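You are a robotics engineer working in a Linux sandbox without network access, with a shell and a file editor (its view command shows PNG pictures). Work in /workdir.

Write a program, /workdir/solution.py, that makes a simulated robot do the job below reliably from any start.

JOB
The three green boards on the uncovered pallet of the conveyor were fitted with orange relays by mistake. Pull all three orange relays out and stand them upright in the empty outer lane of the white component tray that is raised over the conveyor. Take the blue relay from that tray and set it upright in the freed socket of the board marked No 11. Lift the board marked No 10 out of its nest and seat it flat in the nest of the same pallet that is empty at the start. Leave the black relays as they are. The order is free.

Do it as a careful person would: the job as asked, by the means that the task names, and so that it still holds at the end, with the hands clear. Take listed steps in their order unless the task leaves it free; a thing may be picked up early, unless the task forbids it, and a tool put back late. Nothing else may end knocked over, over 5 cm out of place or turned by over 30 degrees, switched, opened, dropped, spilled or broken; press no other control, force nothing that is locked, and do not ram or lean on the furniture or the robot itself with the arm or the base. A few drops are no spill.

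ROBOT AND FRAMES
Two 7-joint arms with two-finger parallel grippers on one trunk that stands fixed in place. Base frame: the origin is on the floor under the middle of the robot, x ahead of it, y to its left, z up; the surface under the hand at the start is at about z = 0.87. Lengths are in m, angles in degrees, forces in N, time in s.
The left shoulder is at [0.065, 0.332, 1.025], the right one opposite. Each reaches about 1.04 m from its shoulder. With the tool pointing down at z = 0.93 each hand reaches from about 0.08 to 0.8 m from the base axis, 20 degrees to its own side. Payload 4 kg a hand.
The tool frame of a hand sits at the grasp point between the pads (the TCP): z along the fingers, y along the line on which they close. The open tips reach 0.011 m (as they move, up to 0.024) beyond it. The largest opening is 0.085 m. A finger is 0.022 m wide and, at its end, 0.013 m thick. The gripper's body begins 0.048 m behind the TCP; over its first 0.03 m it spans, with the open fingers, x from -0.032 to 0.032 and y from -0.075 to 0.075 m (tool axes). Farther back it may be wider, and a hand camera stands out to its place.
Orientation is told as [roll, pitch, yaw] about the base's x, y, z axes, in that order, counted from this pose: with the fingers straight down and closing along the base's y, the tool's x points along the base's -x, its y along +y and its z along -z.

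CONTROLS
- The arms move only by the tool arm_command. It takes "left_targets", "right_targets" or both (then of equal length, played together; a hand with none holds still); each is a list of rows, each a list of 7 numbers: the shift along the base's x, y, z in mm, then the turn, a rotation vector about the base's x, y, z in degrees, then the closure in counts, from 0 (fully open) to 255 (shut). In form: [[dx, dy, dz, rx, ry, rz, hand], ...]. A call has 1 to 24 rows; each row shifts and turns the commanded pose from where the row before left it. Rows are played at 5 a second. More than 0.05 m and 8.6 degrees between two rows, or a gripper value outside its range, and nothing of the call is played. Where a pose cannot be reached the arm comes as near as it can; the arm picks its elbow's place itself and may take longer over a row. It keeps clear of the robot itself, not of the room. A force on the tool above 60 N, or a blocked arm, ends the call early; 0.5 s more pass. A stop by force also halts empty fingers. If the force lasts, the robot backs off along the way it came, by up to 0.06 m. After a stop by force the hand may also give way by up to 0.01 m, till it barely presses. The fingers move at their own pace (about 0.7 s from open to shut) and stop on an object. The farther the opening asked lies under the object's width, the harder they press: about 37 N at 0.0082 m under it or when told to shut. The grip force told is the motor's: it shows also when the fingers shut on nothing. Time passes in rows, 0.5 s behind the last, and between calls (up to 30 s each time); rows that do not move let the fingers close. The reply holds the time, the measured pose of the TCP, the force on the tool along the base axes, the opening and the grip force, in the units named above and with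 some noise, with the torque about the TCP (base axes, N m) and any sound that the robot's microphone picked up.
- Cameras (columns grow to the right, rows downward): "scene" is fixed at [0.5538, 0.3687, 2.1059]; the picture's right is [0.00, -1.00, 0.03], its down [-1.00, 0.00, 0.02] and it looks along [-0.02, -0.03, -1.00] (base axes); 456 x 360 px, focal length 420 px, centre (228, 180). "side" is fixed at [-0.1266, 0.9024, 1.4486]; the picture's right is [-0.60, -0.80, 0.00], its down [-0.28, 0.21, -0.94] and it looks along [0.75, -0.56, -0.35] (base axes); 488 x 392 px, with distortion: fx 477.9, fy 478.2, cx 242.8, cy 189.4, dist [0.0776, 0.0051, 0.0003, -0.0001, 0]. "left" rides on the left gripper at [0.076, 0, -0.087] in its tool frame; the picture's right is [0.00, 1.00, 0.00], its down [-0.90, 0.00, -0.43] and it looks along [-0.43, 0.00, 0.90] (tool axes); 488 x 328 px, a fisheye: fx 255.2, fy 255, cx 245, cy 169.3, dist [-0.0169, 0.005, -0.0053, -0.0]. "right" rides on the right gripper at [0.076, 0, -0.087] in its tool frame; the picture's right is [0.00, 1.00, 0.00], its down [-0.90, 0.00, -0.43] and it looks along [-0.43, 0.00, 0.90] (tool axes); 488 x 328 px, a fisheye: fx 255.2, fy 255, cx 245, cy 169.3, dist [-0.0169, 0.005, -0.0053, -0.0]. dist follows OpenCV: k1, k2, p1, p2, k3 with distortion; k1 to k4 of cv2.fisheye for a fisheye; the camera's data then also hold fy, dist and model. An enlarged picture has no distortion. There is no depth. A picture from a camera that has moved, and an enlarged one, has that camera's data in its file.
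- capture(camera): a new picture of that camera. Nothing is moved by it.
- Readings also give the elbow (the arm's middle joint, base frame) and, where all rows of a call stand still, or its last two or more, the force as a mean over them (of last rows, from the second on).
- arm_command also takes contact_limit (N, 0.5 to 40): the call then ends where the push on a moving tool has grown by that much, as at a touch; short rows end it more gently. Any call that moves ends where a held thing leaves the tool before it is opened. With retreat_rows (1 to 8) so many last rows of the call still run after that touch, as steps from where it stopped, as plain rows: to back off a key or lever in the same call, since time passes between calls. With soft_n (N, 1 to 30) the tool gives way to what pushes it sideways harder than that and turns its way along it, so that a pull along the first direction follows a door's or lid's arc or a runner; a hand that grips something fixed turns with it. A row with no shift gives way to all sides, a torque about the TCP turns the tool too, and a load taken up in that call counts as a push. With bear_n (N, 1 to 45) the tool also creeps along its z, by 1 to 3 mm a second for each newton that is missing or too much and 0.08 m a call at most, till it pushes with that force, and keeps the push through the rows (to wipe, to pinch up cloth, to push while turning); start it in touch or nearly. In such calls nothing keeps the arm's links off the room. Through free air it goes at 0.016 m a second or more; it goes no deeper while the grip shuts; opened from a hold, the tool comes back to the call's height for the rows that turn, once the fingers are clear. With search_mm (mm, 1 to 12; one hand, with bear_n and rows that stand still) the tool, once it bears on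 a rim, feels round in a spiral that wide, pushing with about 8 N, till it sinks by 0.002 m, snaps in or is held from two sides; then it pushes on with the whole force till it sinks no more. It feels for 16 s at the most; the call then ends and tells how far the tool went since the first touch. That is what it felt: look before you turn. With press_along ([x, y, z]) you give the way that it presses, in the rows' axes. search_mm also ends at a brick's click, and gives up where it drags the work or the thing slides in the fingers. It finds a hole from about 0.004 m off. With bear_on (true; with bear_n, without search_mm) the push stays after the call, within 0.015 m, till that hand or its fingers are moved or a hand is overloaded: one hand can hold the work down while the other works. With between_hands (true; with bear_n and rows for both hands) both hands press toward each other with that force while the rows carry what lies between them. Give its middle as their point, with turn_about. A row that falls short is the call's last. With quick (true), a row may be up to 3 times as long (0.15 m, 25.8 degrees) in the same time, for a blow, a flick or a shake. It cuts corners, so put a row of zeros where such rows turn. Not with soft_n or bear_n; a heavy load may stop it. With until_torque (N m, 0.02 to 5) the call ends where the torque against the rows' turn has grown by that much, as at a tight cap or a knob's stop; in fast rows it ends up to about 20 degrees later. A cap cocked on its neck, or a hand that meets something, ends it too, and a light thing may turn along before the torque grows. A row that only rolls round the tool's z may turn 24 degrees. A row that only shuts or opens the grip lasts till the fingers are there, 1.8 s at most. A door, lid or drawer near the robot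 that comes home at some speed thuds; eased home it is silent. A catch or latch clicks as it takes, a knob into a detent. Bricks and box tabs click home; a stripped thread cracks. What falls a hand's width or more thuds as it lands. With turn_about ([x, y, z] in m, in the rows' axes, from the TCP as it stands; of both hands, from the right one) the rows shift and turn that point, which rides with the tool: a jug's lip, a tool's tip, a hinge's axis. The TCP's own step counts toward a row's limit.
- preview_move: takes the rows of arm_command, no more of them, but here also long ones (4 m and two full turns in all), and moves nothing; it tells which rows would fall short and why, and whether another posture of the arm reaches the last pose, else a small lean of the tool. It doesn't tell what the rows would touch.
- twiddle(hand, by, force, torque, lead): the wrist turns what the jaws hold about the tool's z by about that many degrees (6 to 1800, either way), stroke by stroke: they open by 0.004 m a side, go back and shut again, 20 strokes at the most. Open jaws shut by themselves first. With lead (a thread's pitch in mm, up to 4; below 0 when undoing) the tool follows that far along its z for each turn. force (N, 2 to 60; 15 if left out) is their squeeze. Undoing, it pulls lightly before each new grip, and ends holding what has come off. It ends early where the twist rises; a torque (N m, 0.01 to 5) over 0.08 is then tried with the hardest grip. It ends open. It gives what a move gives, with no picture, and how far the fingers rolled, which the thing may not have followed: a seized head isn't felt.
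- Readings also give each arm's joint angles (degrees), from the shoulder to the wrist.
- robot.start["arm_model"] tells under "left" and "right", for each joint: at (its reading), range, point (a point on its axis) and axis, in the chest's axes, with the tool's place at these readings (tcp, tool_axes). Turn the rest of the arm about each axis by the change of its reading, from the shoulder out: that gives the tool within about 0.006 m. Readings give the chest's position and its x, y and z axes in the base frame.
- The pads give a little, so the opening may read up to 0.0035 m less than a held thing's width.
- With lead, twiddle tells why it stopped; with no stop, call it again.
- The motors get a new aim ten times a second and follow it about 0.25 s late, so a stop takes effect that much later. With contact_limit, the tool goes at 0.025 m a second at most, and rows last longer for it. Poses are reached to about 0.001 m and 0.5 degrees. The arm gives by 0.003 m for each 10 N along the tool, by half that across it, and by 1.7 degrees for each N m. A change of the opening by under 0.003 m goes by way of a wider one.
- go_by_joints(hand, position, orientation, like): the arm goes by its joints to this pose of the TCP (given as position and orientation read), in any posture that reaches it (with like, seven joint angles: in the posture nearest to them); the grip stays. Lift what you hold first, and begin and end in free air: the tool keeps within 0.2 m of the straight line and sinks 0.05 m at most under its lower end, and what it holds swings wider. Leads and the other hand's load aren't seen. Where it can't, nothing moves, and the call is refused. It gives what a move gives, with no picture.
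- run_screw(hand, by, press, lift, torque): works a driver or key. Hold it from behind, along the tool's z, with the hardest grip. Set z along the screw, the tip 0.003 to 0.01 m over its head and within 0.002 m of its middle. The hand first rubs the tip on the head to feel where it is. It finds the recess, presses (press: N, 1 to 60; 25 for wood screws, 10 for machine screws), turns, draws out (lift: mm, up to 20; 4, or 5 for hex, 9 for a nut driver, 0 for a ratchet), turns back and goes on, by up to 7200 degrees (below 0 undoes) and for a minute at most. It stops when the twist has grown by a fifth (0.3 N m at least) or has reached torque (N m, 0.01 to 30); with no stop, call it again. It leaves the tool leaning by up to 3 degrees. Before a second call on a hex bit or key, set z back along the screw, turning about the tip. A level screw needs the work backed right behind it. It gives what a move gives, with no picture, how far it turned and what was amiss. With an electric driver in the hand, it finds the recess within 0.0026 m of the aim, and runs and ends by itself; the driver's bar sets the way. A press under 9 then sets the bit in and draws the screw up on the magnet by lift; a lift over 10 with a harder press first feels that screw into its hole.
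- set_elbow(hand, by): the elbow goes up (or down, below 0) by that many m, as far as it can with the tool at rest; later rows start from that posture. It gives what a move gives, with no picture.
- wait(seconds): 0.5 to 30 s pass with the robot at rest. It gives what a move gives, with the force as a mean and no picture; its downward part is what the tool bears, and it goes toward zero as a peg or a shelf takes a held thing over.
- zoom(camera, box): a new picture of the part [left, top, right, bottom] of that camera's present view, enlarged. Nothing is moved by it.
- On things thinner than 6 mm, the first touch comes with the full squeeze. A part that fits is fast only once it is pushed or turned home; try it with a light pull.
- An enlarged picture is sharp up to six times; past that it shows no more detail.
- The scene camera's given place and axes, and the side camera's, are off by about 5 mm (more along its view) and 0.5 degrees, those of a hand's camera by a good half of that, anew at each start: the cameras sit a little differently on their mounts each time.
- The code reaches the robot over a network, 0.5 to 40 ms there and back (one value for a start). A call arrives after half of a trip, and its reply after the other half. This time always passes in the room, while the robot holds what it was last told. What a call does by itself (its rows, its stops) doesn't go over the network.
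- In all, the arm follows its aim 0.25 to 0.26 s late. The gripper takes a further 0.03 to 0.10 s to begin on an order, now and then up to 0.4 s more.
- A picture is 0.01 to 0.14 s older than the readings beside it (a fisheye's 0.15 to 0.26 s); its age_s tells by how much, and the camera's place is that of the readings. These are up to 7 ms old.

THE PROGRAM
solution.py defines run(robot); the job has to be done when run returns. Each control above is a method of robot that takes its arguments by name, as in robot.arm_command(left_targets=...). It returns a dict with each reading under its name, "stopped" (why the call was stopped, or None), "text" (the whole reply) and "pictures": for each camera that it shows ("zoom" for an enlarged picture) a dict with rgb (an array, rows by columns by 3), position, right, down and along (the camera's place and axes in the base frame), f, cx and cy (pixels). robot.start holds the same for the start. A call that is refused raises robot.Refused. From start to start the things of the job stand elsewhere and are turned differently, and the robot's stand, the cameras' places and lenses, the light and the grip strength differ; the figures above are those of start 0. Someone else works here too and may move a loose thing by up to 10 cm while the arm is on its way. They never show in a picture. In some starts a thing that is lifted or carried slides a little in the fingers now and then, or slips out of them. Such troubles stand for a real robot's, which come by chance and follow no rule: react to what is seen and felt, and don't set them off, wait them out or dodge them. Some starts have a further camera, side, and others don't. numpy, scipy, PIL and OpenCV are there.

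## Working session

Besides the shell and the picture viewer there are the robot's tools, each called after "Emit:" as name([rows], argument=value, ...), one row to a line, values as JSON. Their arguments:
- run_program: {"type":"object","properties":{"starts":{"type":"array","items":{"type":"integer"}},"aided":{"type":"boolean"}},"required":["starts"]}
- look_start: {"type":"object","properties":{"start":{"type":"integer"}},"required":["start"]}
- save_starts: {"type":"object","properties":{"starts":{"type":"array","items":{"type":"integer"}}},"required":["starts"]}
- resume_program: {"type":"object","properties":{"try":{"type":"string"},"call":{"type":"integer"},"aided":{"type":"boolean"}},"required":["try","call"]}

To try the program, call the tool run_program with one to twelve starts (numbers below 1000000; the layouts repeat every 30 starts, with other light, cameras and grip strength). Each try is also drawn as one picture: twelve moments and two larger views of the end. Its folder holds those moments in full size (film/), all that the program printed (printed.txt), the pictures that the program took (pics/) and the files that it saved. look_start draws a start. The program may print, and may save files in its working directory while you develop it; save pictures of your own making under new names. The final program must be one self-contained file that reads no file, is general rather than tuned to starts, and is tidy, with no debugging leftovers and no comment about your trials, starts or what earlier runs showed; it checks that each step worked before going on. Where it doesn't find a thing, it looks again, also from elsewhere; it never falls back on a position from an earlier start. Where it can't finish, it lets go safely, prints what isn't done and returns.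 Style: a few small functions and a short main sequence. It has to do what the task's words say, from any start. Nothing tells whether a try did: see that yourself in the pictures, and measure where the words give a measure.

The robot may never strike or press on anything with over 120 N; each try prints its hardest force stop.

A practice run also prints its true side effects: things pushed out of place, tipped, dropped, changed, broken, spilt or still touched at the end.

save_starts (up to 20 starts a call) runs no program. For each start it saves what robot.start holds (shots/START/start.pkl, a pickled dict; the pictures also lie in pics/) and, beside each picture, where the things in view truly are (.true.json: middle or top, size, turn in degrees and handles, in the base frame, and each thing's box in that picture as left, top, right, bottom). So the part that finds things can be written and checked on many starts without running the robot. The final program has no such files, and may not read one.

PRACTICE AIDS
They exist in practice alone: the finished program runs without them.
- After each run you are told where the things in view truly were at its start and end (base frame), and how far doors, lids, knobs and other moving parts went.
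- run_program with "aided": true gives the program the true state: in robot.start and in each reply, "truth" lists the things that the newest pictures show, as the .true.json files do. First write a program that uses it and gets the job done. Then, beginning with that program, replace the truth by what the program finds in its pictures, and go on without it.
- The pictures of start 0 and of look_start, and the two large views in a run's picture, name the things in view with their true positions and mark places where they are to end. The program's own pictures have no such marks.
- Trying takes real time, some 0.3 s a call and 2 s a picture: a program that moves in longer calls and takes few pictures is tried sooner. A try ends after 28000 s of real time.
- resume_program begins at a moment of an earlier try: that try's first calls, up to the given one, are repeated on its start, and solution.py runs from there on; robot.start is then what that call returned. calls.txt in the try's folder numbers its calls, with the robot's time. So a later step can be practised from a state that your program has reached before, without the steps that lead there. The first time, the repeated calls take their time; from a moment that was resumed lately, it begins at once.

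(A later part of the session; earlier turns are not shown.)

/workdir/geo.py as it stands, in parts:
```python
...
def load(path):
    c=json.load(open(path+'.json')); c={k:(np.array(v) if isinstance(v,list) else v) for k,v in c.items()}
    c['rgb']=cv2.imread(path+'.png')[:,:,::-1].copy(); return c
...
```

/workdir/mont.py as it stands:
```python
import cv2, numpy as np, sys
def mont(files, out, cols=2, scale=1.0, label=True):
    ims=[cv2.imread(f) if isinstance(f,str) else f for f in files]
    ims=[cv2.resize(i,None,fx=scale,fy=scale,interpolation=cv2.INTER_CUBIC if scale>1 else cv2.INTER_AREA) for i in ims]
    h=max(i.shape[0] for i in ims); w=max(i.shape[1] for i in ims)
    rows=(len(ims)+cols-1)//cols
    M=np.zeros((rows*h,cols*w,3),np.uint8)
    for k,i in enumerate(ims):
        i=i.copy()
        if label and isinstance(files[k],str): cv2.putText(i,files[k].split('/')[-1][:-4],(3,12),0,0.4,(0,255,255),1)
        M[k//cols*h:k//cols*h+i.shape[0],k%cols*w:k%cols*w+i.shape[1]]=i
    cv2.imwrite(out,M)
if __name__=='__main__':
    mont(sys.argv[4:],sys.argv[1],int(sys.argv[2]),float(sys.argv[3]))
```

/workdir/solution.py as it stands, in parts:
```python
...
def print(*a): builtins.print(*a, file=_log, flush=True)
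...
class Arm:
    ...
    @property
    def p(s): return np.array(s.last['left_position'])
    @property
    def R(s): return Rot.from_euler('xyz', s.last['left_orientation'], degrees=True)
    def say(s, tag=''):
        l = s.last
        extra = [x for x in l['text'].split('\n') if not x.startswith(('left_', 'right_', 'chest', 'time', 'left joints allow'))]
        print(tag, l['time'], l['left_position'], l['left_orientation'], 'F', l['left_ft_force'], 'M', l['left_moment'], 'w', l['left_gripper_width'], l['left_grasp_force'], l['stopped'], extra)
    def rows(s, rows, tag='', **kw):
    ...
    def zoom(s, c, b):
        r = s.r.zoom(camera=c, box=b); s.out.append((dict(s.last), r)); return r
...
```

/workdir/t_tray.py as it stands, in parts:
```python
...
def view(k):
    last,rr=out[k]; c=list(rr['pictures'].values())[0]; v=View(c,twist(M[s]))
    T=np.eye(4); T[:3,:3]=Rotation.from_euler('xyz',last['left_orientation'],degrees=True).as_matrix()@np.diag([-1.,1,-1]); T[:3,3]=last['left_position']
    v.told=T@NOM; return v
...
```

View /workdir/v/m1.png

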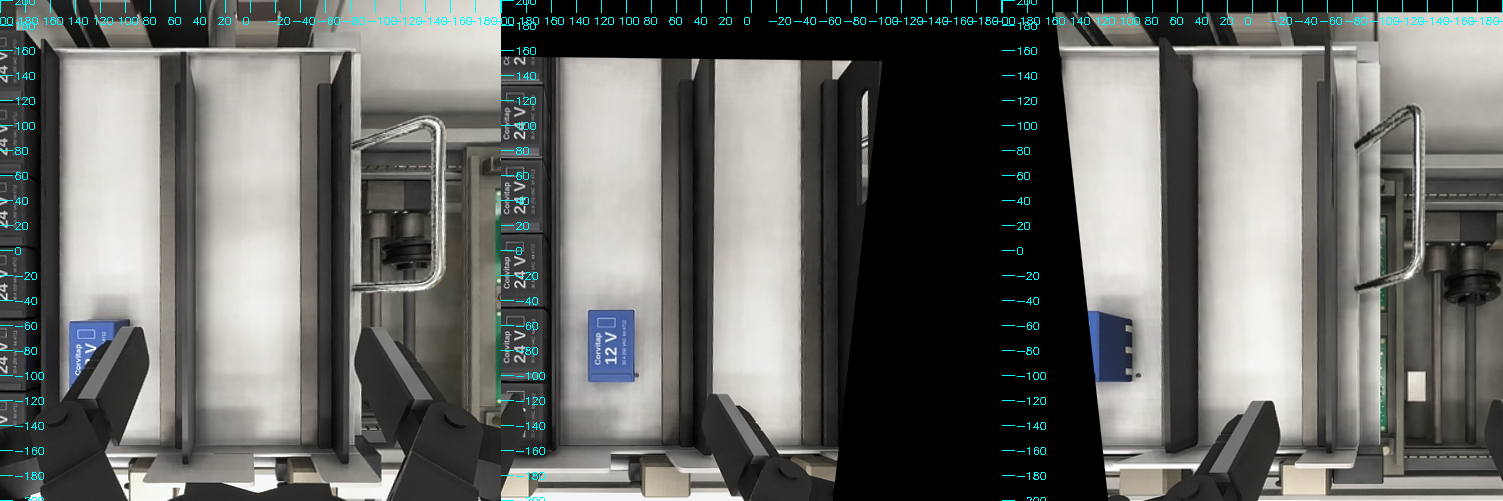

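```bash
cd /workdir && cp solution.py explore008.py && cat > main.py <<'E'
"""Swap the relays on a conveyor pallet and move one board, with the left arm and its hand camera.

Poses are 4 x 4 matrices in the base frame (m, degrees). The hand's frame has its origin at the
TCP, z up along the fingers, y along the closing line and x toward the camera.
"""
from collections import Counter

import cv2
import numpy as np
from scipy.optimize import least_squares
from scipy.spatial.transform import Rotation


class Trouble(Exception):
    """A step did not work out."""


# ---------------------------------------------------------------- geometry

def frame(rotation, position):
    T = np.eye(4)
    T[:3, :3], T[:3, 3] = rotation.as_matrix(), position
    return T


def pose(x=0.0, y=0.0, z=0.0, yaw=0.0, lean=0.0, roll=0.0):
    """A pose; a positive lean raises its x axis."""
    return frame(Rotation.from_euler("xyz", [roll, -lean, yaw], degrees=True), (x, y, z))


def twist(v):
    """The small motion given by a shift in mm and a rotation vector in degrees."""
    return frame(Rotation.from_rotvec(v[3:], degrees=True), np.asarray(v[:3]) / 1000)


def apply(T, points):
    return np.asarray(points) @ T[:3, :3].T + T[:3, 3]


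def between(a, b):
    """Pose b as seen from pose a."""
    return np.linalg.inv(a) @ b


def yaw_of(T):
    return np.degrees(np.arctan2(T[1, 0], T[0, 0]))


def tilt_of(T):
    return np.degrees(np.arccos(np.clip(T[2, 2], -1, 1)))


def apart(a, b):
    """The level distance between two poses."""
    return np.linalg.norm(a[:2, 3] - b[:2, 3])


def raised(T, by):
    return pose(z=by) @ T


def flat(T, z):
    return pose(*T[:2, 3], z, yaw_of(T))


def solve(misfit, spread):
    """Robust least squares over parameters that are expected within `spread` of zero."""
    spread = np.array(spread, float)
    return least_squares(lambda x: np.r_[misfit(x), 0.3 * x / spread], np.zeros(len(spread)),
                         loss="soft_l1", f_scale=0.5).x


# ---------------------------------------------------------------- the parts and the gripper

PALLET_HEIGHT, TRAY_HEIGHT = 0.933, 1.064           # planes to search in; both are then measured
RELAY = np.array([0.050, 0.032, 0.030])
CORNERS = RELAY / 2 * [[x, y, z] for x in (-1, 1) for y in (-1, 1) for z in (-1, 1)]
MARKS = np.array([[x, y, 0] for x in (-0.054, 0.054) for y in (-0.074, 0.074)])
SOCKET = pose(0.002, 0.052, 0.0152)                 # a seated relay, on the board
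LABEL = pose(-0.0545, -0.054)
LANE_PITCH = 0.112
OUTER_LANE = pose(y=-LANE_PITCH / 2)                # on the tray, whose origin is between its white lanes
SLOTS = (0.035, -0.03, -0.095, 0.1)                 # along the lane
HUES = {"orange": (15, 42), "blue": (205, 240), "green": (120, 180)}

LEAN = 30
RELAY_GRIP = pose(-0.007, 0, 0.020, lean=LEAN)
BOARD_GRIP = pose(-0.0435, -0.012, 0.0297)          # across the two front capacitors
BOARD_GRIP_WIDTH = 0.0437
CAMERA = pose(0.0764, 0, 0.0875, yaw=-90) @ pose(roll=180 - 25.5)
READY = pose(0.5, 0.27, 1.19, lean=LEAN)
READY_JOINTS = [0, 10, 0, 90, 0, 60, 0]


def board_pattern(x, y):
    return (abs(x) < 0.059) & (abs(y) < 0.079)


def tray_pattern(x, y):
    return (abs(x) < 0.155) & (abs(abs(y - 0.002) - LANE_PITCH / 2) < 0.042)


# ---------------------------------------------------------------- pictures

class View:
    """A picture and the pose of its camera (x right, y down, z along the view)."""

    def __init__(self, picture, camera=None):
        self.lens, self.camera = picture, camera
        if camera is None:
            self.camera = np.eye(4)
            self.camera[:3] = np.column_stack([picture[k] for k in ("right", "down", "along", "position")])
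        self.rgb = np.asarray(picture["rgb"], np.float32)

    def project(self, points, nudge=np.eye(4)):
        x, y, z = np.moveaxis(apply(np.linalg.inv(self.camera @ nudge), points), -1, 0)
        scale = 1 / np.maximum(z, 1e-3)
        if self.lens.get("model") == "fisheye":
            r = np.hypot(x, y) + 1e-9
            angle = np.arctan2(r, z)
            scale = angle * np.polyval([*self.lens["dist"][::-1], 1], angle ** 2) / r
        f = self.lens["f"]
        return np.stack([f * x * scale + self.lens["cx"], self.lens.get("fy", f) * y * scale + self.lens["cy"]], -1)

    def sample(self, pixels):
        return cv2.remap(self.rgb, (pixels - 0.5).astype(np.float32), None, cv2.INTER_LINEAR)

    def plan(self, T, half, step):
        """The picture laid onto T's x-y plane: rows run along x, columns along y."""
        return self.sample(self.project(apply(T, grid(half, step))))


def grid(half, step):
    xs, ys = (np.arange(-round(h / step), round(h / step) + 1) * step for h in half)
    return np.stack(np.meshgrid(xs, ys, [0.0], indexing="ij"), -1)[:, :, 0]


def mask(rgb, colour):
    if colour == "white":
        return rgb.min(-1)
    hue, saturation, value = cv2.split(cv2.cvtColor(rgb, cv2.COLOR_RGB2HSV))
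    low, high = HUES[colour]
    least = 0.45 if colour == "orange" else 0.25
    return ((hue > low) & (hue < high) & (saturation > least) & (saturation * value > 20)).astype(np.float32)


def peak(score):
    """The best score and its place in pixels from the middle."""
    i, j = np.unravel_index(np.argmax(score), score.shape)
    at = np.array([i, j], float)
    for axis, line in enumerate((score[max(i - 1, 0):i + 2, j], score[i, max(j - 1, 0):j + 2])):
        if len(line) == 3:
            at[axis] += 0.5 * (line[2] - line[0]) / (2 * line[1] - line[0] - line[2] + 1e-9)
    return float(score[i, j]), at - (np.array(score.shape) - 1) / 2


def find_pattern(view, colour, pattern, half, around, reach, yaws, step=0.002):
    """The best match of a flat pattern near a pose, as (score, pose)."""
    template = pattern(*np.moveaxis(grid(half, step)[..., :2], -1, 0)).astype(np.float32)
    matches = []
    for yaw in yaws:
        turned = around @ pose(yaw=yaw)
        seen = mask(view.plan(turned, np.add(half, reach), step), colour)
        score, at = peak(cv2.matchTemplate(seen, template, cv2.TM_CCOEFF_NORMED))
        matches.append((score, turned @ pose(*at * step)))
    return max(matches, key=lambda match: match[0])


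def find_blobs(view, colour, around, half, step=0.001):
    """Relay-sized patches of a colour in the plane of `around`, as (pose, length, width), nearest first."""
    seen = mask(view.plan(around, half, step), colour).astype(np.uint8)
    blobs = []
    for contour in cv2.findContours(seen, cv2.RETR_EXTERNAL, cv2.CHAIN_APPROX_SIMPLE)[0]:
        if 0.0005 < cv2.contourArea(contour) * step ** 2 < 0.006:
            centre, size, angle = cv2.minAreaRect(contour[..., ::-1].copy())
            yaw = (angle + (90 if size[0] > size[1] else 0)) % 180 - 90
            at = (np.array(centre) - (np.array(seen.shape) - 1) / 2) * step
            blobs.append((around @ pose(*at, yaw=yaw), max(size) * step, min(size) * step))
    return sorted(blobs, key=lambda blob: apart(blob[0], around))


def find_marks(view, board, reach):
    """The board's round corner marks, as (view, place on the board, pixel)."""
    step = 0.00025
    disc = np.clip((0.003 - np.linalg.norm(grid((0.004, 0.004), step), axis=-1)) / 0.001, 0, 1).astype(np.float32)
    found = []
    for mark in MARKS:
        patch = view.plan(board @ pose(*mark), (reach + 0.004,) * 2, step)
        score, at = peak(cv2.matchTemplate(patch[..., 0].copy(), disc, cv2.TM_CCOEFF_NORMED))
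        if score > 0.75:
            found.append((view, mark, view.project(apply(board, mark + [*at * step, 0]))))
    return found


def mark_errors(marks, board, nudge=np.eye(4)):
    return np.ravel([(view.project(apply(board, mark), nudge) - pixel) * 400 / view.lens["f"]
                     for view, mark, pixel in marks])


def fit_board(view, board, reach):
    """The board's pose from its corner marks, or None."""
    for reach in (reach, 0.003):
        marks = find_marks(view, board, reach)
        if len(marks) < 3:
            return None
        board = board @ twist(solve(lambda x: mark_errors(marks, board @ twist(x)), [20, 20, 10, 3, 3, 10]))
    return board if len(marks) == 4 and abs(mark_errors(marks, board)).max() < 2 else None


def read_label(view, board):
    """10 or 11 for a board with that number, else None."""
    grey = view.plan(board @ LABEL, (0.0028, 0.0082), 0.0001).mean(-1)[::-1, ::-1]
    ink = grey < np.percentile(grey, [3, 90]).mean()
    columns = np.flatnonzero(ink.sum(0) > 3)
    if len(columns) < 2:
        return None
    digits = ink[:, columns[np.argmax(np.diff(columns)) + 1]:columns[-1] + 1]
    rows = np.flatnonzero(digits.sum(1) > 1)
    if len(rows) < 2 or digits.shape[1] < 1.05 * len(rows):
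        return None
    middle = digits[rows[len(rows) // 2] - 2:rows[len(rows) // 2] + 3].mean(0) > 0.5
    return {2: 11, 3: 10}.get(np.count_nonzero(np.diff(np.r_[0, middle]) > 0))


def find_outline(view, colour, relay, reach):
    """Points on a relay's silhouette, the outward normals there and the pixels where its colour ends."""
    corners = view.project(apply(relay, CORNERS))
    hull = cv2.convexHull(corners.astype(np.float32), returnPoints=False).ravel()
    points, normals = [], []
    for a, b in zip(hull, np.roll(hull, -1)):
        side = corners[b] - corners[a]
        for share in np.linspace(0.06, 0.94, int(np.linalg.norm(side) / 8)):
            points.append(CORNERS[a] + share * (CORNERS[b] - CORNERS[a]))
            normals.append([side[1], -side[0]] / np.linalg.norm(side))
    points, normals = np.array(points), np.array(normals)
    pixels = view.project(apply(relay, points))
    offsets = np.arange(-reach, reach + 1.0)
    rgb = view.sample(pixels[:, None] + offsets[:, None] * normals[:, None])
    tint = rgb[..., 0 if colour == "orange" else 2] - rgb[..., 1]
    fall = -cv2.Sobel(cv2.GaussianBlur(tint, (7, 1), 1.5), -1, 1, 0, ksize=1)
    strength, at = zip(*(peak(line[None]) for line in fall))
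    clear = np.array(strength) > 0.3 * np.percentile(strength, 75)
    return points[clear], normals[clear], (pixels + np.array(at)[:, 1:] * normals)[clear]


def fit_relay(view, colour, relay, spread):
    """The relay's pose from its outline and the share of the outline that fits."""
    for reach in (40, 15, 8):
        points, normals, pixels = find_outline(view, colour, relay, reach)

        def misfit(x):
            return np.sum((view.project(apply(relay @ twist(x), points)) - pixels) * normals, 1)
        relay = relay @ twist(solve(misfit, spread))
    return relay, np.mean(abs(misfit(np.zeros(6))) < 1.5)


# ---------------------------------------------------------------- the arm

class Hand:
    """The left hand: its motion, its fingers and its camera."""

    def __init__(self, robot):
        self.robot, self.closure, self.mount = robot, 0, CAMERA
        self.lens = robot.start["pictures"]["left"]
        self.note(robot.start)
        self.aim = self.pose

    def note(self, reply):
        turn = Rotation.from_euler("xyz", reply["left_orientation"], degrees=True)
        self.pose = frame(turn, reply["left_position"]) @ pose(yaw=180)
        self.width = reply["left_gripper_width"]

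    def go_ready(self):
        self.note(self.robot.go_by_joints(hand="left", position=READY[:3, 3].tolist(),
                                          orientation=[0, LEAN, 180], like=READY_JOINTS))
        self.aim = self.pose

    def rows(self, goals, step):
        rows, last = [], self.aim
        for goal in goals:
            shift = goal[:3, 3] - last[:3, 3]
            turn = Rotation.from_matrix(goal[:3, :3] @ last[:3, :3].T).as_rotvec(degrees=True)
            count = int(max(np.linalg.norm(shift) / step, np.linalg.norm(turn) / 7)) + 1
            rows += [[*(shift * 1000 / count).tolist(), *(turn / count).tolist(), self.closure]] * count
            last = goal
        return rows

    def move(self, *goals, step=0.03, **touch):
        """Pass through the poses. True if a touch that was asked for ended the move."""
        rows = self.rows(goals, step)
        for first in range(0, len(rows), 24):
            reply = self.robot.arm_command(left_targets=rows[first:first + 24], **touch)
            self.note(reply)
            if reply["stopped"]:
                self.aim = self.pose
                if touch and "was asked" in reply["stopped"]:
                    return True
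                raise Trouble(reply["stopped"])
        self.aim = goals[-1]
        if np.linalg.norm(self.pose[:3, 3] - self.aim[:3, 3]) > 0.008:
            self.aim = self.pose
            raise Trouble("a pose is out of reach")
        return False

    def align(self, goal, point=(0, 0, 0), within=0.0005):
        """Go to a pose and trim it till a point that rides with the hand is in its place."""
        self.move(goal, step=0.015)
        for _ in range(8):
            miss = apply(goal, point) - apply(self.pose, point)
            if abs(miss[:2]).max() < within and abs(miss[2]) < 0.0015:
                return
            self.move(pose(*0.6 * miss) @ goal)
            self.aim = goal

    def open(self, width):
        self.closure = int(np.interp(width, [0, 0.047, 0.0585, 0.085], [255, 115, 80, 0]))
        self.move(self.aim)

    def look(self, points=None):
        """A picture taken at rest; with points, enlarged on the part that holds them."""
        self.move(self.aim)
        camera = self.pose @ self.mount
        if points is None:
            return View(self.robot.capture(camera="left")["pictures"]["left"], camera)
        pixels = View(self.lens, camera).project(points)
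        size = self.lens["rgb"].shape[1::-1]
        half = min(np.ptp(pixels, axis=0).max() / 2 + 14, size[1] / 2)
        middle = np.clip((pixels.min(0) + pixels.max(0)) / 2, half, np.subtract(size, half))
        box = np.r_[middle - half, middle + half].round().astype(int).tolist()
        return View(self.robot.zoom(camera="left", box=box)["pictures"]["zoom"], camera)


# ---------------------------------------------------------------- the work

class Cell:
    """What is known of the cell, and the steps of the job."""

    def __init__(self, robot):
        self.robot, self.hand = robot, Hand(robot)
        self.pallet = self.tray = self.nest = None
        self.boards = {}
        self.relays = {"orange": [], "blue": []}        # where each was last seen
        self.settled = []                               # relays that were found right from close by
        self.taken_from = None                          # the hand's pose at the grip, while it holds something

    # getting about

    def by_tray(self, T):
        return T[1, 3] > self.tray[1, 3] - 0.27

    def travel(self, goal):
        """Up, across and down to a pose, clear of the pallet's parts and the tray's handle."""
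        def over(T):
            least = self.tray[2, 3] + 0.1 if self.by_tray(T) else self.pallet[2, 3] + 0.085
            return raised(T, max(0, least - T[2, 3]))
        here = self.hand.aim
        way = [over(here), over(goal), goal]
        if self.by_tray(here) != self.by_tray(goal):
            way.insert(1, pose(max(0.57, (here[0, 3] + goal[0, 3]) / 2), self.tray[1, 3] - 0.27,
                               self.tray[2, 3] + 0.1, lean=LEAN))
        self.hand.move(*way)

    def hover(self, T, height, yaw=0, lean=LEAN):
        """Bring the camera to that height over a place."""
        turned = pose(yaw=yaw, lean=lean)
        self.travel(pose(*T[:3, 3] + [0, 0, height] - apply(turned, self.hand.mount[:3, 3])) @ turned)

    # finding things

    def survey(self):
        """Find the pallet and the tray from above, then measure them with the hand camera."""
        scene = View(self.robot.capture(camera="scene")["pictures"]["scene"])
        blobs = find_blobs(scene, "orange", pose(0.65, 0.2, PALLET_HEIGHT + RELAY[2]), (0.3, 0.6), 0.002)
        if not blobs:
            raise Trouble("the pallet is not in view")
        spots = np.array([blob[0][:2, 3] for blob in blobs])
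        self.pallet = pose(*(spots.min(0) + spots.max(0)) / 2 - SOCKET[:2, 3], PALLET_HEIGHT)
        self.tray = self.find_tray(scene, flat(self.pallet @ pose(y=0.3), TRAY_HEIGHT), (0.12, 0.6))
        self.hand.go_ready()
        self.measure_pallet()
        self.hover(self.tray @ pose(-0.02), 0.25)
        self.tray = self.find_tray(self.hand.look(), self.tray, (0.05, 0.05))

    def find_tray(self, view, around, reach):
        score, tray = find_pattern(view, "white", tray_pattern, (0.19, 0.125), around, reach, range(-6, 7, 2))
        if score < 0.35:
            raise Trouble("the tray is not in view")
        return tray

    def find_board(self, view, around, reach, yaws=range(-12, 13, 3)):
        score, board = find_pattern(view, "green", board_pattern, (0.072, 0.092), around, reach, yaws)
        return board if score > 0.6 else None

    def measure_pallet(self):
        """Find the boards, fit the camera's mount to their marks, read their labels and place the empty nest."""
        boards, views = [], []
        for side in (1, -1):
            self.hover(self.pallet @ pose(y=side * 0.093), 0.27, lean=22)
            views.append(self.hand.look())
            boards += [self.find_board(views[-1], self.pallet @ pose(x, side * 0.093), (0.05, 0.05))
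                       for x in (-0.075, 0.075)]
        boards = [board for board in boards if board is not None]
        if len(boards) != 3:
            raise Trouble(f"{len(boards)} boards are in view instead of three")
        for yaw, lean, back in ((60, 15, 0), (0, 0, -0.1), (-60, 15, 0), (0, 35, 0.02)):
            self.hover(self.pallet @ pose(-back), 0.25, yaw, lean)
            views.append(self.hand.look())
        for reach in (0.009, 0.003):
            boards = self.calibrate(views, boards, reach)
        for board in boards:
            self.hover(board, 0.2)
            self.boards[read_label(self.hand.look(apply(board @ LABEL, MARKS / 8)), board)] = board
        if not {10, 11} <= set(self.boards):
            raise Trouble("the labels No 10 and No 11 could not be read")
        corner, *others = sorted(boards, key=lambda a: sum(apart(a, b) for b in boards))
        self.nest = others[0] @ pose(*apply(np.linalg.inv(corner), others[1][:3, 3]))
        self.pallet = flat(pose(*(others[0][:3, 3] + others[1][:3, 3]) / 2, yaw_of(corner)), corner[2, 3])

    def calibrate(self, views, boards, reach):
        """Fit the camera's mount and the boards' poses together."""
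        marks = [sum((find_marks(view, board, reach) for view in views), []) for board in boards]
        if min(map(len, marks)) < 8:
            raise Trouble("too few corner marks are in view")

        def moved(x):
            return [board @ twist([dx, dy, x[6], 0, 0, turn]) for board, (dx, dy, turn) in zip(boards, x[7:].reshape(3, 3))]
        x = solve(lambda x: np.concatenate([mark_errors(m, b, twist(x[:6])) for m, b in zip(marks, moved(x))]),
                  [5] * 3 + [1] * 3 + [10] * 10)
        self.hand.mount = self.hand.mount @ twist(x[:6])
        for view in views:
            view.camera = view.camera @ twist(x[:6])
        return moved(x)

    def locate_board(self, number):
        """Measure a board from close by, wherever it lies now."""
        for x, y, height in ((0, 0, 0.22), (0.03, 0.02, 0.24), (-0.03, -0.02, 0.24), (0.06, 0, 0.27)):
            around = flat(self.boards[number], self.pallet[2, 3])
            self.hover(around @ pose(x, y), height, lean=20)
            rough = self.find_board(self.hand.look(), around, (0.09, 0.06), range(-24, 25, 3))
            if rough is not None:
                self.boards[number] = rough
                board = fit_board(self.hand.look(apply(rough, MARKS)), rough, 0.008)
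                if board is not None:
                    self.boards[number] = board
                    return board
        raise Trouble(f"board No {number} is not in view")

    def count_relays(self):
        """Look along both rows of nests and both white lanes for the coloured relays."""
        self.hand.open(0.085)
        self.relays = {colour: [] for colour in self.relays}
        places = [self.tray @ pose(y=y * LANE_PITCH / 2) for y in (1, -1)] + [self.pallet @ pose(y=y) for y in (0.12, -0.07)]
        for place in places if self.by_tray(self.hand.aim) else places[::-1]:
            self.hover(place @ pose(-0.02), 0.25)
            view = self.hand.look()
            for colour, known in self.relays.items():
                for spot, *_ in find_blobs(view, colour, raised(place, RELAY[2]), (0.2, 0.11)):
                    if abs(spot[1, 3] - place[1, 3]) < 0.09 and all(apart(spot, other) > 0.028 for other in known):
                        known.append(raised(spot, -RELAY[2] / 2))

    def locate_relay(self, colour, spot):
        """Measure the relay that is nearest to a spot from straight above."""
        self.hand.open(0.085)
        for _ in range(4):
            top = flat(spot, spot[2, 3] + RELAY[2] / 2)
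            self.hover(top, 0.17)
            blobs = find_blobs(self.hand.look(), colour, top, (0.14, 0.12))
            if not blobs:
                break
            spot = raised(blobs[0][0], -RELAY[2] / 2)
            if apart(spot, top) < 0.008:
                relay, share = fit_relay(self.hand.look(apply(spot, CORNERS)), colour, spot, [9, 9, 9, 0.3, 0.3, 9])
                if share > 0.7:
                    return relay
        raise Trouble(f"the {colour} relay is not where it was")

    # handling things

    def take(self, grip, opening, width):
        """Close the fingers on a thing and lift it."""
        hand = self.hand
        self.travel(raised(grip, 0.05))
        hand.open(opening)
        hand.align(raised(grip, 0.035), within=0.0007)
        if hand.move(grip, step=0.005, contact_limit=5):
            raise Trouble("the fingers touched something on the way down")
        hand.open(0)
        self.taken_from = hand.aim
        if abs(hand.width - width) > 0.004:
            raise Trouble("the grip missed")
        hand.move(raised(hand.aim, 0.024), step=0.008)

    def lower(self, goal, measure, rim, opening):
        """Set the held thing down at a pose and let go; `measure` gives its pose from the last known one."""
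        hand = self.hand
        for _ in range(5):
            held = between(hand.pose, measure())
            hand.align(raised(goal, rim + 0.004) @ np.linalg.inv(held), held[:3, 3], within=0.0004)
            touched = hand.move(raised(hand.aim, -rim - 0.009), step=0.0015, contact_limit=4)
            if touched and measure()[2, 3] - goal[2, 3] < 0.0022:
                break
            hand.move(raised(hand.aim, rim + 0.004), step=0.005)
        else:
            raise Trouble("it does not seat")
        hand.open(opening)
        self.taken_from = None
        hand.move(raised(hand.aim, 0.05), step=0.015)

    def let_go(self):
        """After a mishap: put back what is still held, open the fingers and rise."""
        hand = self.hand
        if self.taken_from is not None and hand.width > 0.01:
            if apart(hand.aim, self.taken_from) > 0.01:
                self.travel(raised(self.taken_from, 0.03))
            hand.move(raised(self.taken_from, -0.003), step=0.003, contact_limit=4)
        self.taken_from = None
        hand.open(max(hand.width + 0.012, 0.047) if hand.closure == 255 else hand.width)
        self.travel(raised(hand.aim, 0.02))

    def held_relay(self, colour, held):
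        guess = self.hand.pose @ held
        relay, share = fit_relay(self.hand.look(apply(guess, CORNERS * 1.15)), colour, guess, [9, 3, 9, 0.3, 9, 1])
        if share < 0.6 or self.hand.width < 0.02:
            raise Trouble(f"the {colour} relay is no longer held well")
        return relay

    def held_board(self, held):
        board = fit_board(self.hand.look(), self.hand.pose @ held, 0.008)
        if board is None:
            raise Trouble("the board is no longer held well")
        return board

    # the steps of the job

    def relay_goal(self, colour):
        if colour == "blue":
            socket = flat(self.locate_board(11), self.pallet[2, 3]) @ SOCKET
            if any(apart(socket, other) < 0.04 for other in self.relays["orange"]):
                raise Trouble("the socket of No 11 is not free")
            return socket
        for x in SLOTS:
            slot = self.tray @ OUTER_LANE @ pose(x, 0, RELAY[2] / 2)
            if all(apart(slot, other) > 0.058 for other in sum(self.relays.values(), [])):
                return slot
        raise Trouble("there is no room in the lane")

    def is_home(self, colour, relay):
        if colour == "blue":
            off = between(flat(self.boards[11], self.pallet[2, 3]) @ SOCKET, relay)
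            return np.all(abs(off[:3, 3]) < 0.0028) and abs(off[1, 0]) < 0.06
        off = between(self.tray @ OUTER_LANE, relay)
        return np.all(abs(off[:3, 3] - [0, 0, RELAY[2] / 2]) < [0.12, 0.012, 0.004]) and abs(off[1, 0]) < 0.3

    def move_relay(self, colour, index):
        goal = self.relay_goal(colour)
        relay = self.locate_relay(colour, self.relays[colour][index])
        if not self.is_home(colour, relay):
            self.take(relay @ RELAY_GRIP, 0.047, RELAY[1])
            held = between(self.taken_from, relay)
            self.travel(raised(goal, 0.025) @ np.linalg.inv(held))
            self.lower(goal, lambda: self.held_relay(colour, held), 0.006, 0.047)
            relay = self.relays[colour][index] = self.locate_relay(colour, goal)
            if not self.is_home(colour, relay):
                raise Trouble(f"the {colour} relay does not stand right")
        self.settled.append(relay)

    def board_is_home(self):
        off = between(self.nest, self.boards[10])
        return np.all(abs(off[:3, 3]) < [0.003, 0.003, 0.0015]) and tilt_of(off) < 1.2

    def move_board(self):
        board = self.locate_board(10)
        if any(min(apart(other, board), apart(other, self.nest)) < 0.08 for other in sum(self.relays.values(), [])):
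            raise Trouble("a relay is in the way of board No 10")
        if not self.board_is_home():
            self.take(board @ BOARD_GRIP, 0.0585, BOARD_GRIP_WIDTH)
            held = between(self.taken_from, board)
            try:
                self.hand.move(raised(self.nest, 0.024) @ np.linalg.inv(held), step=0.015)
                self.lower(self.nest, lambda: self.held_board(held), 0.005, 0.0585)
            finally:
                self.boards[10] = self.hand.pose @ held
            self.hand.open(0.085)
            self.locate_board(10)
            if not self.board_is_home():
                raise Trouble("board No 10 does not lie flat in the nest")

    def open_jobs(self):
        """Look the cell over and list what is left, as (words, action or None)."""
        self.count_relays()
        jobs = []
        for colour, number in (("orange", 3), ("blue", 1)):
            for index, spot in enumerate(self.relays[colour]):
                if not any(apart(spot, relay) < 0.008 for relay in self.settled):
                    jobs.append((f"place the {colour} relay at {spot[:2, 3].round(2)}",
                                 lambda c=colour, i=index: self.move_relay(c, i)))
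            jobs += [(f"find a missing {colour} relay", None)] * (number - len(self.relays[colour]))
        if not self.board_is_home():
            jobs.append(("seat board No 10 in the empty nest", self.move_board))
        return jobs


def run(robot):
    cell, failures = Cell(robot), Counter()
    cell.survey()
    for _ in range(8):
        jobs = cell.open_jobs()
        doable = [job for job in jobs if job[1] and failures[job[0]] < 3]
        if not doable:
            break
        try:
            for words, action in doable:
                action()
        except Trouble as trouble:
            print(f"Could not {words}: {trouble}")
            failures[words] += 1
            cell.let_go()
    cell.travel(READY)
    for words, _ in jobs:
        print("Not done:", words)
E
cat > devtail.py <<'E'


# ================= practice-only logging
import pickle as _pk, traceback as _tb, time as _time
_log = open('log.txt', 'w'); _views = []; _state = {'truth': None, 'n': 0}
def _p(*a): print(*a, file=_log, flush=True)
def _f(T):
    if isinstance(T, np.ndarray) and T.shape == (4, 4):
        e = Rotation.from_matrix(T[:3, :3]).as_euler('xyz', degrees=True)
        return '<%.1f %.1f %.1f | r%.1f l%.1f y%.1f>' % (*T[:3, 3] * 1000, e[0], -e[1], e[2])
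    if isinstance(T, (list, tuple)): return '[' + ', '.join(map(_f, T)) + ']'
    if isinstance(T, dict): return '{' + ', '.join(f'{k}: {_f(v)}' for k, v in T.items()) + '}'
    if isinstance(T, (float, np.floating)): return '%.3f' % T
    if isinstance(T, View): return 'view%s' % getattr(T, 'n', '?')
    if callable(T) or isinstance(T, (Cell, Hand)): return ''
    return str(T)
def _wrap(owner, name, args=True):
    fn = globals().get(name) if owner is None else getattr(owner, name, None)
    if fn is None: return
    def w(*a, **k):
        try: r = fn(*a, **k)
        except Trouble as e:
            _p('  !', name, 'raised', str(e)[:90]); raise
        _p('  *', name, _f([x for x in a if args or isinstance(x, (View, str))]), '->', _f(r)); return r
    if owner is None: globals()[name] = w
    else: setattr(owner, name, w)
for _n in ('find_pattern', 'fit_board', 'fit_relay', 'read_label', 'find_blobs', 'print_share'): _wrap(None, _n, False)
for _n in ('calibrate', 'held_relay', 'held_board', 'open_jobs'): _wrap(Cell, _n, False)
for _n in ('locate_relay', 'locate_board', 'take', 'lower', 'is_home', 'board_is_home', 'let_go', 'stand_up'): _wrap(Cell, _n)
_look = Hand.look
def _look2(self, *a, **k):
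    v = _look(self, *a, **k); v.n = _state['n']
    _views.append(dict(n=v.n, hand=self.pose, mount=self.mount, lens={k: x for k, x in v.lens.items() if k != 'rgb'})); return v
Hand.look = _look2
class _Spy:
    def __init__(s, r): s.r = r; s.start = r.start; s.Refused = r.Refused
    def __getattr__(s, name):
        def call(**k):
            try: r = getattr(s.r, name)(**k)
            except Exception as e:
                _p('REFUSED', name, e); raise
            _state['n'] += 1
            if 'left_position' in r:
                odd = r.get('stopped') or ''
                extra = [x for x in r['text'].split('\n') if 'reach' in x or 'sound' in x or 'hear' in x or 'thud' in x]
                if odd or extra or name != 'arm_command' or len(k['left_targets']) > 1:
                    _p(_state['n'], name[:3], r['time'], r['left_position'], r['left_orientation'], 'F', r['left_ft_force'], 'w', r['left_gripper_width'], 'q', [round(q) for q in r['left_joint angles']], odd[:100], *extra)
            if r.get('truth'):
                t = [(x['name'][:5], x['centre'], x['yaw'], x['tilt']) for x in r['truth'] if x['name'] in ('relay', 'circuit board')]
                new = [x for x in t if x not in (_state['truth'] or [])]; _state['truth'] = (_state['truth'] or [])[-12:] + new
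                if new: _p('      truth', _state['n'], new)
            return r
        return call
_run = run
def run(robot):
    try: _run(_Spy(robot))
    except Exception: _p(_tb.format_exc()); print(_tb.format_exc()[-600:])
    _pk.dump(_views, open('views.pkl', 'wb'))
E
cat main.py devtail.py > solution.py
cat > t_scene.py <<'E'
from main import *
import pickle, json
np.set_printoptions(precision=3,suppress=True)
print(np.round(CAMERA,2))
for s in range(30):
    st=pickle.load(open(f'shots/{s}/start.pkl','rb')); scene=View(st['pictures']['scene'])
    d=json.load(open(f'shots/{s}/pics/000_scene.true.json')); d=d if isinstance(d,list) else d.get('things',d)
    lane=[t for t in d if t['name'].startswith('third')][0]['top']; nest=[t for t in d if t['name'].startswith('back')][0]['top']
    blobs = find_blobs(scene, "orange", pose(0.65, 0.2, PALLET_HEIGHT + RELAY[2]), (0.3, 0.6), 0.002)
    spots = np.array([blob[0][:2, 3] for blob in blobs])
    pallet = pose(*(spots.min(0) + spots.max(0)) / 2 - SOCKET[:2, 3], PALLET_HEIGHT)
    sc,tray=find_pattern(scene, "white", tray_pattern, (0.19, 0.125), flat(pallet @ pose(y=0.3), TRAY_HEIGHT), (0.12,0.6), range(-6, 7, 2))
    print(s,len(blobs),pallet[:2,3]-(np.array(nest[:2])+[-0.075,0.0935]),round(sc,2),(tray@OUTER_LANE)[:2,3]-lane[:2],round(yaw_of(tray)))
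E
python3 t_scene.py
```

```text
[[ 0.   -0.9  -0.43  0.08]
 [-1.   -0.   -0.    0.  ]
 [ 0.    0.43 -0.9   0.09]
 [ 0.    0.    0.    1.  ]]
0 3 [-0.006  0.001] 0.77 [ 0.001 -0.007] 0
1 3 [0.007 0.006] 0.75 [0.01  0.001] 0
2 3 [-0.006  0.004] 0.78 [-0.003  0.005] 0
3 3 [0.004 0.01 ] 0.77 [0.018 0.007] 0
4 3 [-0.004 -0.02 ] 0.77 [-0.002 -0.029] 0
5 3 [ 0.    -0.001] 0.8 [ 0.015 -0.003] 0
6 3 [-0.006  0.009] 0.75 [-0.005  0.   ] 0
7 4 [-0.082 -0.14 ] 0.8 [0.004 0.001] 0
8 3 [ 0.007 -0.002] 0.76 [ 0.027 -0.004] 0
9 3 [-0.005  0.01 ] 0.79 [0.014 0.008] 0
10 3 [-0.009 -0.003] 0.75 [ 0.011 -0.005] 0
11 3 [0.01  0.019] 0.77 [0.026 0.014] 0
12 3 [-0.002  0.   ] 0.78 [ 0.002 -0.002] 0
13 3 [0.009 0.012] 0.77 [0.011 0.01 ] 0
14 4 [-0.08  -0.127] 0.81 [0.006 0.01 ] 0
15 3 [-0.005  0.014] 0.77 [-0.008  0.005] 0
16 3 [0.002 0.012] 0.76 [0.006 0.007] 0
17 3 [-0.005  0.006] 0.54 [ 0.001 -0.005] 0
18 4 [-0.078 -0.106] 0.78 [ 0.005 -0.003] 0
19 4 [-0.004 -0.134] 0.78 [ 0.012 -0.001] 0
20 3 [-0.003 -0.005] 0.79 [ 0.015 -0.006] 0
21 3 [0.008 0.006] 0.79 [0.012 0.002] 0
22 4 [-0.076 -0.096] 0.61 [-0.005 -0.005] 0
23 3 [-0.008  0.007] 0.79 [-0.002  0.004] 0
24 4 [-0.069 -0.146] 0.75 [ 0.015 -0.016] 0
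25 4 [-0.072 -0.105] 0.73 [-0.001 -0.01 ] 0
26 3 [ 0.001 -0.008] 0.78 [ 0.007 -0.015] 0
27 3 [-0.003 -0.007] 0.8 [ 0.013 -0.008] 0
28 4 [-0.065 -0.132] 0.76 [0.021 0.004] 0
29 4 [-0.006 -0.125] 0.78 [0.019 0.011] 0
```

```bash
cd /workdir && python3 - <<'E'
s=open('main.py').read()
s=s.replace('''def tray_pattern(x, y):''','''def pallet_pattern(x, y):
    return board_pattern(abs(x) - NESTS[0, 0], abs(y) - NESTS[0, 1])


def tray_pattern(x, y):''')
s=s.replace('''SOCKET = pose(0.002''','''NESTS = np.array([[x, y] for y in (0.0933, -0.0933) for x in (0.0747, -0.0747)])
SOCKET = pose(0.002''')
a=s.index('        blobs = find_blobs(scene'); b=s.index('        self.tray = self.find_tray(scene')
s=s[:a]+'''        score, self.pallet = find_pattern(scene, "green", pallet_pattern, (0.15, 0.19), pose(0.6, 0.2, PALLET_HEIGHT),
                                          (0.25, 0.5), (-6, 0, 6), 0.004)
        if score < 0.35:
            raise Trouble("the pallet is not in view")
'''+s[b:]
open('main.py','w').write(s)
s=open('t_scene.py').read()
a=s.index('    blobs ='); b=s.index('    sc,tray')
s=s[:a]+'''    ps,pallet=find_pattern(scene, "green", pallet_pattern, (0.15, 0.19), pose(0.6, 0.2, PALLET_HEIGHT),(0.25, 0.5), (-6, 0, 6), 0.004)\n'''+s[b:].replace('len(blobs)','round(ps,2),round(yaw_of(pallet))')
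open('t_scene.py','w').write(s)
E
python3 t_scene.py | paste - - ; cat main.py devtail.py > solution.py
```

```text
[[ 0.   -0.9  -0.43  0.08]	 [-1.   -0.   -0.    0.  ]
 [ 0.    0.43 -0.9   0.09]	 [ 0.    0.    0.    1.  ]]
0 0.5 0 [-0.005 -0.003] 0.77 [ 0.001 -0.007] 0	1 0.53 0 [0.006 0.004] 0.75 [0.01  0.001] 0
2 0.48 0 [-0.007  0.003] 0.78 [-0.003  0.006] 0	3 0.55 0 [0.005 0.007] 0.78 [0.018 0.007] 0
4 0.44 0 [-0.003 -0.021] 0.77 [-0.002 -0.029] 0	5 0.43 0 [ 0.003 -0.001] 0.8 [ 0.015 -0.003] 0
6 0.55 0 [-0.008  0.006] 0.76 [-0.005  0.   ] 0	7 0.38 0 [-0.003 -0.006] 0.82 [0.012 0.001] 0
8 0.5 0 [ 0.006 -0.003] 0.76 [ 0.027 -0.004] 0	9 0.55 0 [-0.007  0.006] 0.79 [0.014 0.008] 0
10 0.5 0 [-0.008 -0.005] 0.76 [ 0.011 -0.005] 0	11 0.54 0 [0.012 0.016] 0.77 [0.026 0.014] 0
12 0.51 0 [-0.001 -0.002] 0.78 [ 0.002 -0.002] 0	13 0.52 0 [0.01 0.01] 0.77 [0.012 0.01 ] 0
14 0.34 0 [0.001 0.005] 0.8 [0.006 0.01 ] 0	15 0.54 0 [-0.003  0.01 ] 0.77 [-0.008  0.005] 0
16 0.5 0 [0.001 0.01 ] 0.76 [0.006 0.007] 0	17 0.55 0 [-0.005  0.   ] 0.54 [ 0.    -0.005] 0
18 0.51 0 [ 0.    -0.008] 0.79 [ 0.014 -0.003] 0	19 0.44 0 [-0.002  0.   ] 0.78 [ 0.012 -0.001] 0
20 0.53 0 [-0.002 -0.008] 0.78 [ 0.015 -0.006] 0	21 0.55 0 [0.01  0.004] 0.79 [0.012 0.002] 0
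22 0.5 0 [-0.003  0.001] 0.61 [-0.004 -0.004] 0	23 0.48 0 [-0.007  0.007] 0.79 [-0.002  0.004] 0
24 0.5 0 [ 0.014 -0.01 ] 0.74 [ 0.015 -0.016] 0	25 0.53 0 [-0.003 -0.007] 0.73 [-0.001 -0.01 ] 0
26 0.41 0 [ 0.003 -0.009] 0.78 [ 0.007 -0.015] 0	27 0.44 0 [-0.003 -0.008] 0.79 [ 0.013 -0.008] 0
28 0.42 0 [0.023 0.003] 0.77 [0.027 0.005] 0	29 0.46 0 [0.    0.007] 0.78 [0.019 0.011] 0
```

Emit:
run_program(starts=[0], aided=true)

```text
start 0: the program ran to its end; ended at 16 s after 8 calls; force stops 0; side effects: none; picture: runs/009_start0/film.png
truly, at the start (base frame, m): relay middle [0.524, 0.3, 0.948], turned -90.0 degrees; third lane of the cell component tray top [0.631, 0.635, 1.064], turned -90.0 degrees; relay middle [0.674, 0.3, 0.948], turned -90.0 degrees; relay middle [0.524, 0.113, 0.948], turned -90.0 degrees; relay middle [0.551, 0.747, 1.079], turned -90.0 degrees; relay socket of board No 11 top [0.674, 0.3, 0.933], turned -90.0 degrees; circuit board middle [0.522, 0.061, 0.941], turned -90.0 degrees; back right nest of pallet 3 top [0.672, 0.061, 0.931], turned -90.0 degrees; main switch middle [0.295, -0.335, 0.79], turned to 90.0 degrees (shut 0.0, open 90.0); emergency stop cover middle [0.291, 0.244, 0.903], turned to -0.0 degrees (shut 0.0, open 135.0); conveyor direction switch middle [0.292, 0.323, 0.885], turned to 0.0 degrees (shut -45.0, open 45.0); conveyor emergency stop middle [0.292, 0.244, 0.897], slid to 0.0 (shut 0.0, open 0.007); conveyor key switch middle [0.292, 0.287, 0.885], turned to 0.0 degrees (shut 0.0, open 90.0); conveyor start button middle [0.292, 0.36, 0.875], slid to -0.0 (shut 0.0, open 0.004); conveyor stop button middle [0.292, 0.398, 0.875], slid to -0.0 (shut 0.0, open 0.004); circuit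 board middle [0.522, 0.248, 0.941], turned -90.0 degrees
truly, at the end (base frame, m): relay middle [0.524, 0.3, 0.948], turned -90.0 degrees; third lane of the cell component tray top [0.631, 0.635, 1.064], turned -90.0 degrees; relay middle [0.674, 0.3, 0.948], turned -90.0 degrees; relay middle [0.524, 0.113, 0.948], turned -90.0 degrees; relay middle [0.551, 0.747, 1.079], turned -90.0 degrees; relay socket of board No 11 top [0.674, 0.3, 0.933], turned -90.0 degrees; circuit board middle [0.522, 0.061, 0.941], turned -90.0 degrees; back right nest of pallet 3 top [0.672, 0.061, 0.931], turned -90.0 degrees; board pallet middle [0.597, 0.162, 0.945], turned -90.0 degrees; circuit board middle [0.522, 0.248, 0.941], turned -90.0 degrees; circuit board middle [0.672, 0.248, 0.941], turned -90.0 degrees; main switch middle [0.295, -0.335, 0.79], turned to 90.0 degrees (shut 0.0, open 90.0); emergency stop cover middle [0.291, 0.244, 0.903], turned to -0.0 degrees (shut 0.0, open 135.0); conveyor emergency stop middle [0.292, 0.244, 0.897], slid to 0.0 (shut 0.0, open 0.007); conveyor key switch middle [0.292, 0.287, 0.885], turned to 0.0 degrees (shut 0.0, open 90.0); conveyor direction switch middle [0.292, 0.323, 0.885], turned to 0.0 degrees (shut -45.0, open 45.0)
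truly, parts that move: main switch turns from 0 (shut) to 90 (open) degrees: 90 at the start, 90 to 90 on the way, 90 at the end; emergency stop cover turns from 0 (shut) to 135 (open) degrees: -0 at the start, -0 to -0 on the way, -0 at the end; conveyor direction switch turns from -45 (shut) to 45 (open) degrees: 0 at the start, 0 to 0 on the way, 0 at the end; conveyor emergency stop slides from 0 (shut) to 7 (open) mm: 0 at the start, 0 to 0 on the way, 0 at the end; conveyor key switch turns from 0 (shut) to 90 (open) degrees: 0 at the start, 0 to 0 on the way, 0 at the end; conveyor start button slides from 0 (shut) to 4 (open) mm: -0 at the start, -0 to -0 on the way, -0 at the end; conveyor stop button slides from 0 (shut) to 4 (open) mm: -0 at the start, -0 to -0 on the way, -0 at the end
Traceback (most recent call last):
  File "solution.py", line 680, in run
    try: _run(_Spy(robot))
         ~~~~^^^^^^^^^^^^^
  File "solution.py", line 609, in run
    cell.survey()
    ~~~~~~~~~~~^^
  File "solution.py", line 384, in survey
    self.measure_pallet()
    ~~~~~~~~~~~~~~~~~~~^^
  File "solution.py", line 408, in measure_pallet
    raise Trouble(f"{len(boards)} boards are in view instead of three")
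<run_path>.Trouble: 2 boards are in view instead of three
```

```bash
cd /workdir && cat runs/009_start0/log.txt | head -30; ls runs/009_start0/pics; python3 mont.py v/m1.png 3 1 runs/009_start0/pics/00[1-9]*.png; python3 - <<'E'
from main import *
import pickle
from mont import mont
ims=[]
for s in (14,7,26,0):
    st=pickle.load(open(f'shots/{s}/start.pkl','rb')); scene=View(st['pictures']['scene'])
    p=scene.plan(pose(0.6,0.17,0.933),(0.18,0.22),0.001)[::-1,::-1].copy()
    ims+=[p[...,::-1].astype(np.uint8).copy(), np.dstack([mask(p,'green')*255]*3).astype(np.uint8)]
mont(ims,'v/m2.png',4,0.8)
E
```

```text
      truth 1 [('relay', [0.524, 0.3, 0.948], -90.0, 0), ('relay', [0.674, 0.3, 0.948], -90.0, 0), ('relay', [0.524, 0.113, 0.948], -90.0, 0), ('relay', [0.551, 0.747, 1.079], -90.0, 0), ('circu', [0.522, 0.061, 0.941], -90.0, 0), ('circu', [0.522, 0.248, 0.941], -90.0, 0)]
  * find_pattern [view?, green] -> [0.497, <591.6 152.0 933.0 | r0.0 l-0.0 y0.0>]
  * find_pattern [view?, white] -> [0.774, <632.1 683.8 1064.0 | r0.0 l-0.0 y0.0>]
2 go_ 10.3 [0.5, 0.2704, 1.1904] [0.0, 30.0, 179.9] F [0.4, -0.2, 0.4] w 0.0851 q [15, -3, 4, 91, 7, 63, -13] 
      truth 2 [('circu', [0.672, 0.248, 0.941], -90.0, 0)]
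3 arm 12.1 [0.553, 0.2439, 1.092] [-0.1, 22.3, 179.9] F [-0.7, -0.7, -1.1] w 0.0851 q [16, 10, 3, 91, 5, 57, -14] 
  * find_pattern [view5, green] -> [0.597, <519.9 241.2 933.0 | r0.0 l-0.0 y3.0>]
  * find_pattern [view5, green] -> [0.637, <673.2 242.8 933.0 | r0.0 l-0.0 y0.0>]
6 arm 15.5 [0.5521, 0.0573, 1.0918] [0.0, 21.8, -179.9] F [0.1, -0.8, 0.1] w 0.0851 q [35, 21, 0, 76, 14, 66, -40] 
  * find_pattern [view8, green] -> [0.605, <521.6 54.7 933.0 | r0.0 l-0.0 y0.0>]
  * find_pattern [view8, green] -> [0.000, <671.9 59.9 933.0 | r0.0 l-0.0 y-12.0>]
Traceback (most recent call last):
  File "solution.py", line 680, in run
    try: _run(_Spy(robot))
         ~~~~^^^^^^^^^^^^^
  File "solution.py", line 609, in run
    cell.survey()
    ~~~~~~~~~~~^^
  File "solution.py", line 384, in survey
    self.measure_pallet()
    ~~~~~~~~~~~~~~~~~~~^^
  File "solution.py", line 408, in measure_pallet
    raise Trouble(f"{len(boards)} boards are in view instead of three")
<run_path>.Trouble: 2 boards are in view instead of three

000_left.json
000_left.png
000_right.json
000_right.png
000_scene.json
000_scene.png
000_side.json
000_side.png
001_scene.json
001_scene.png
006_left.json
006_left.png
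010_left.json
010_left.png
```

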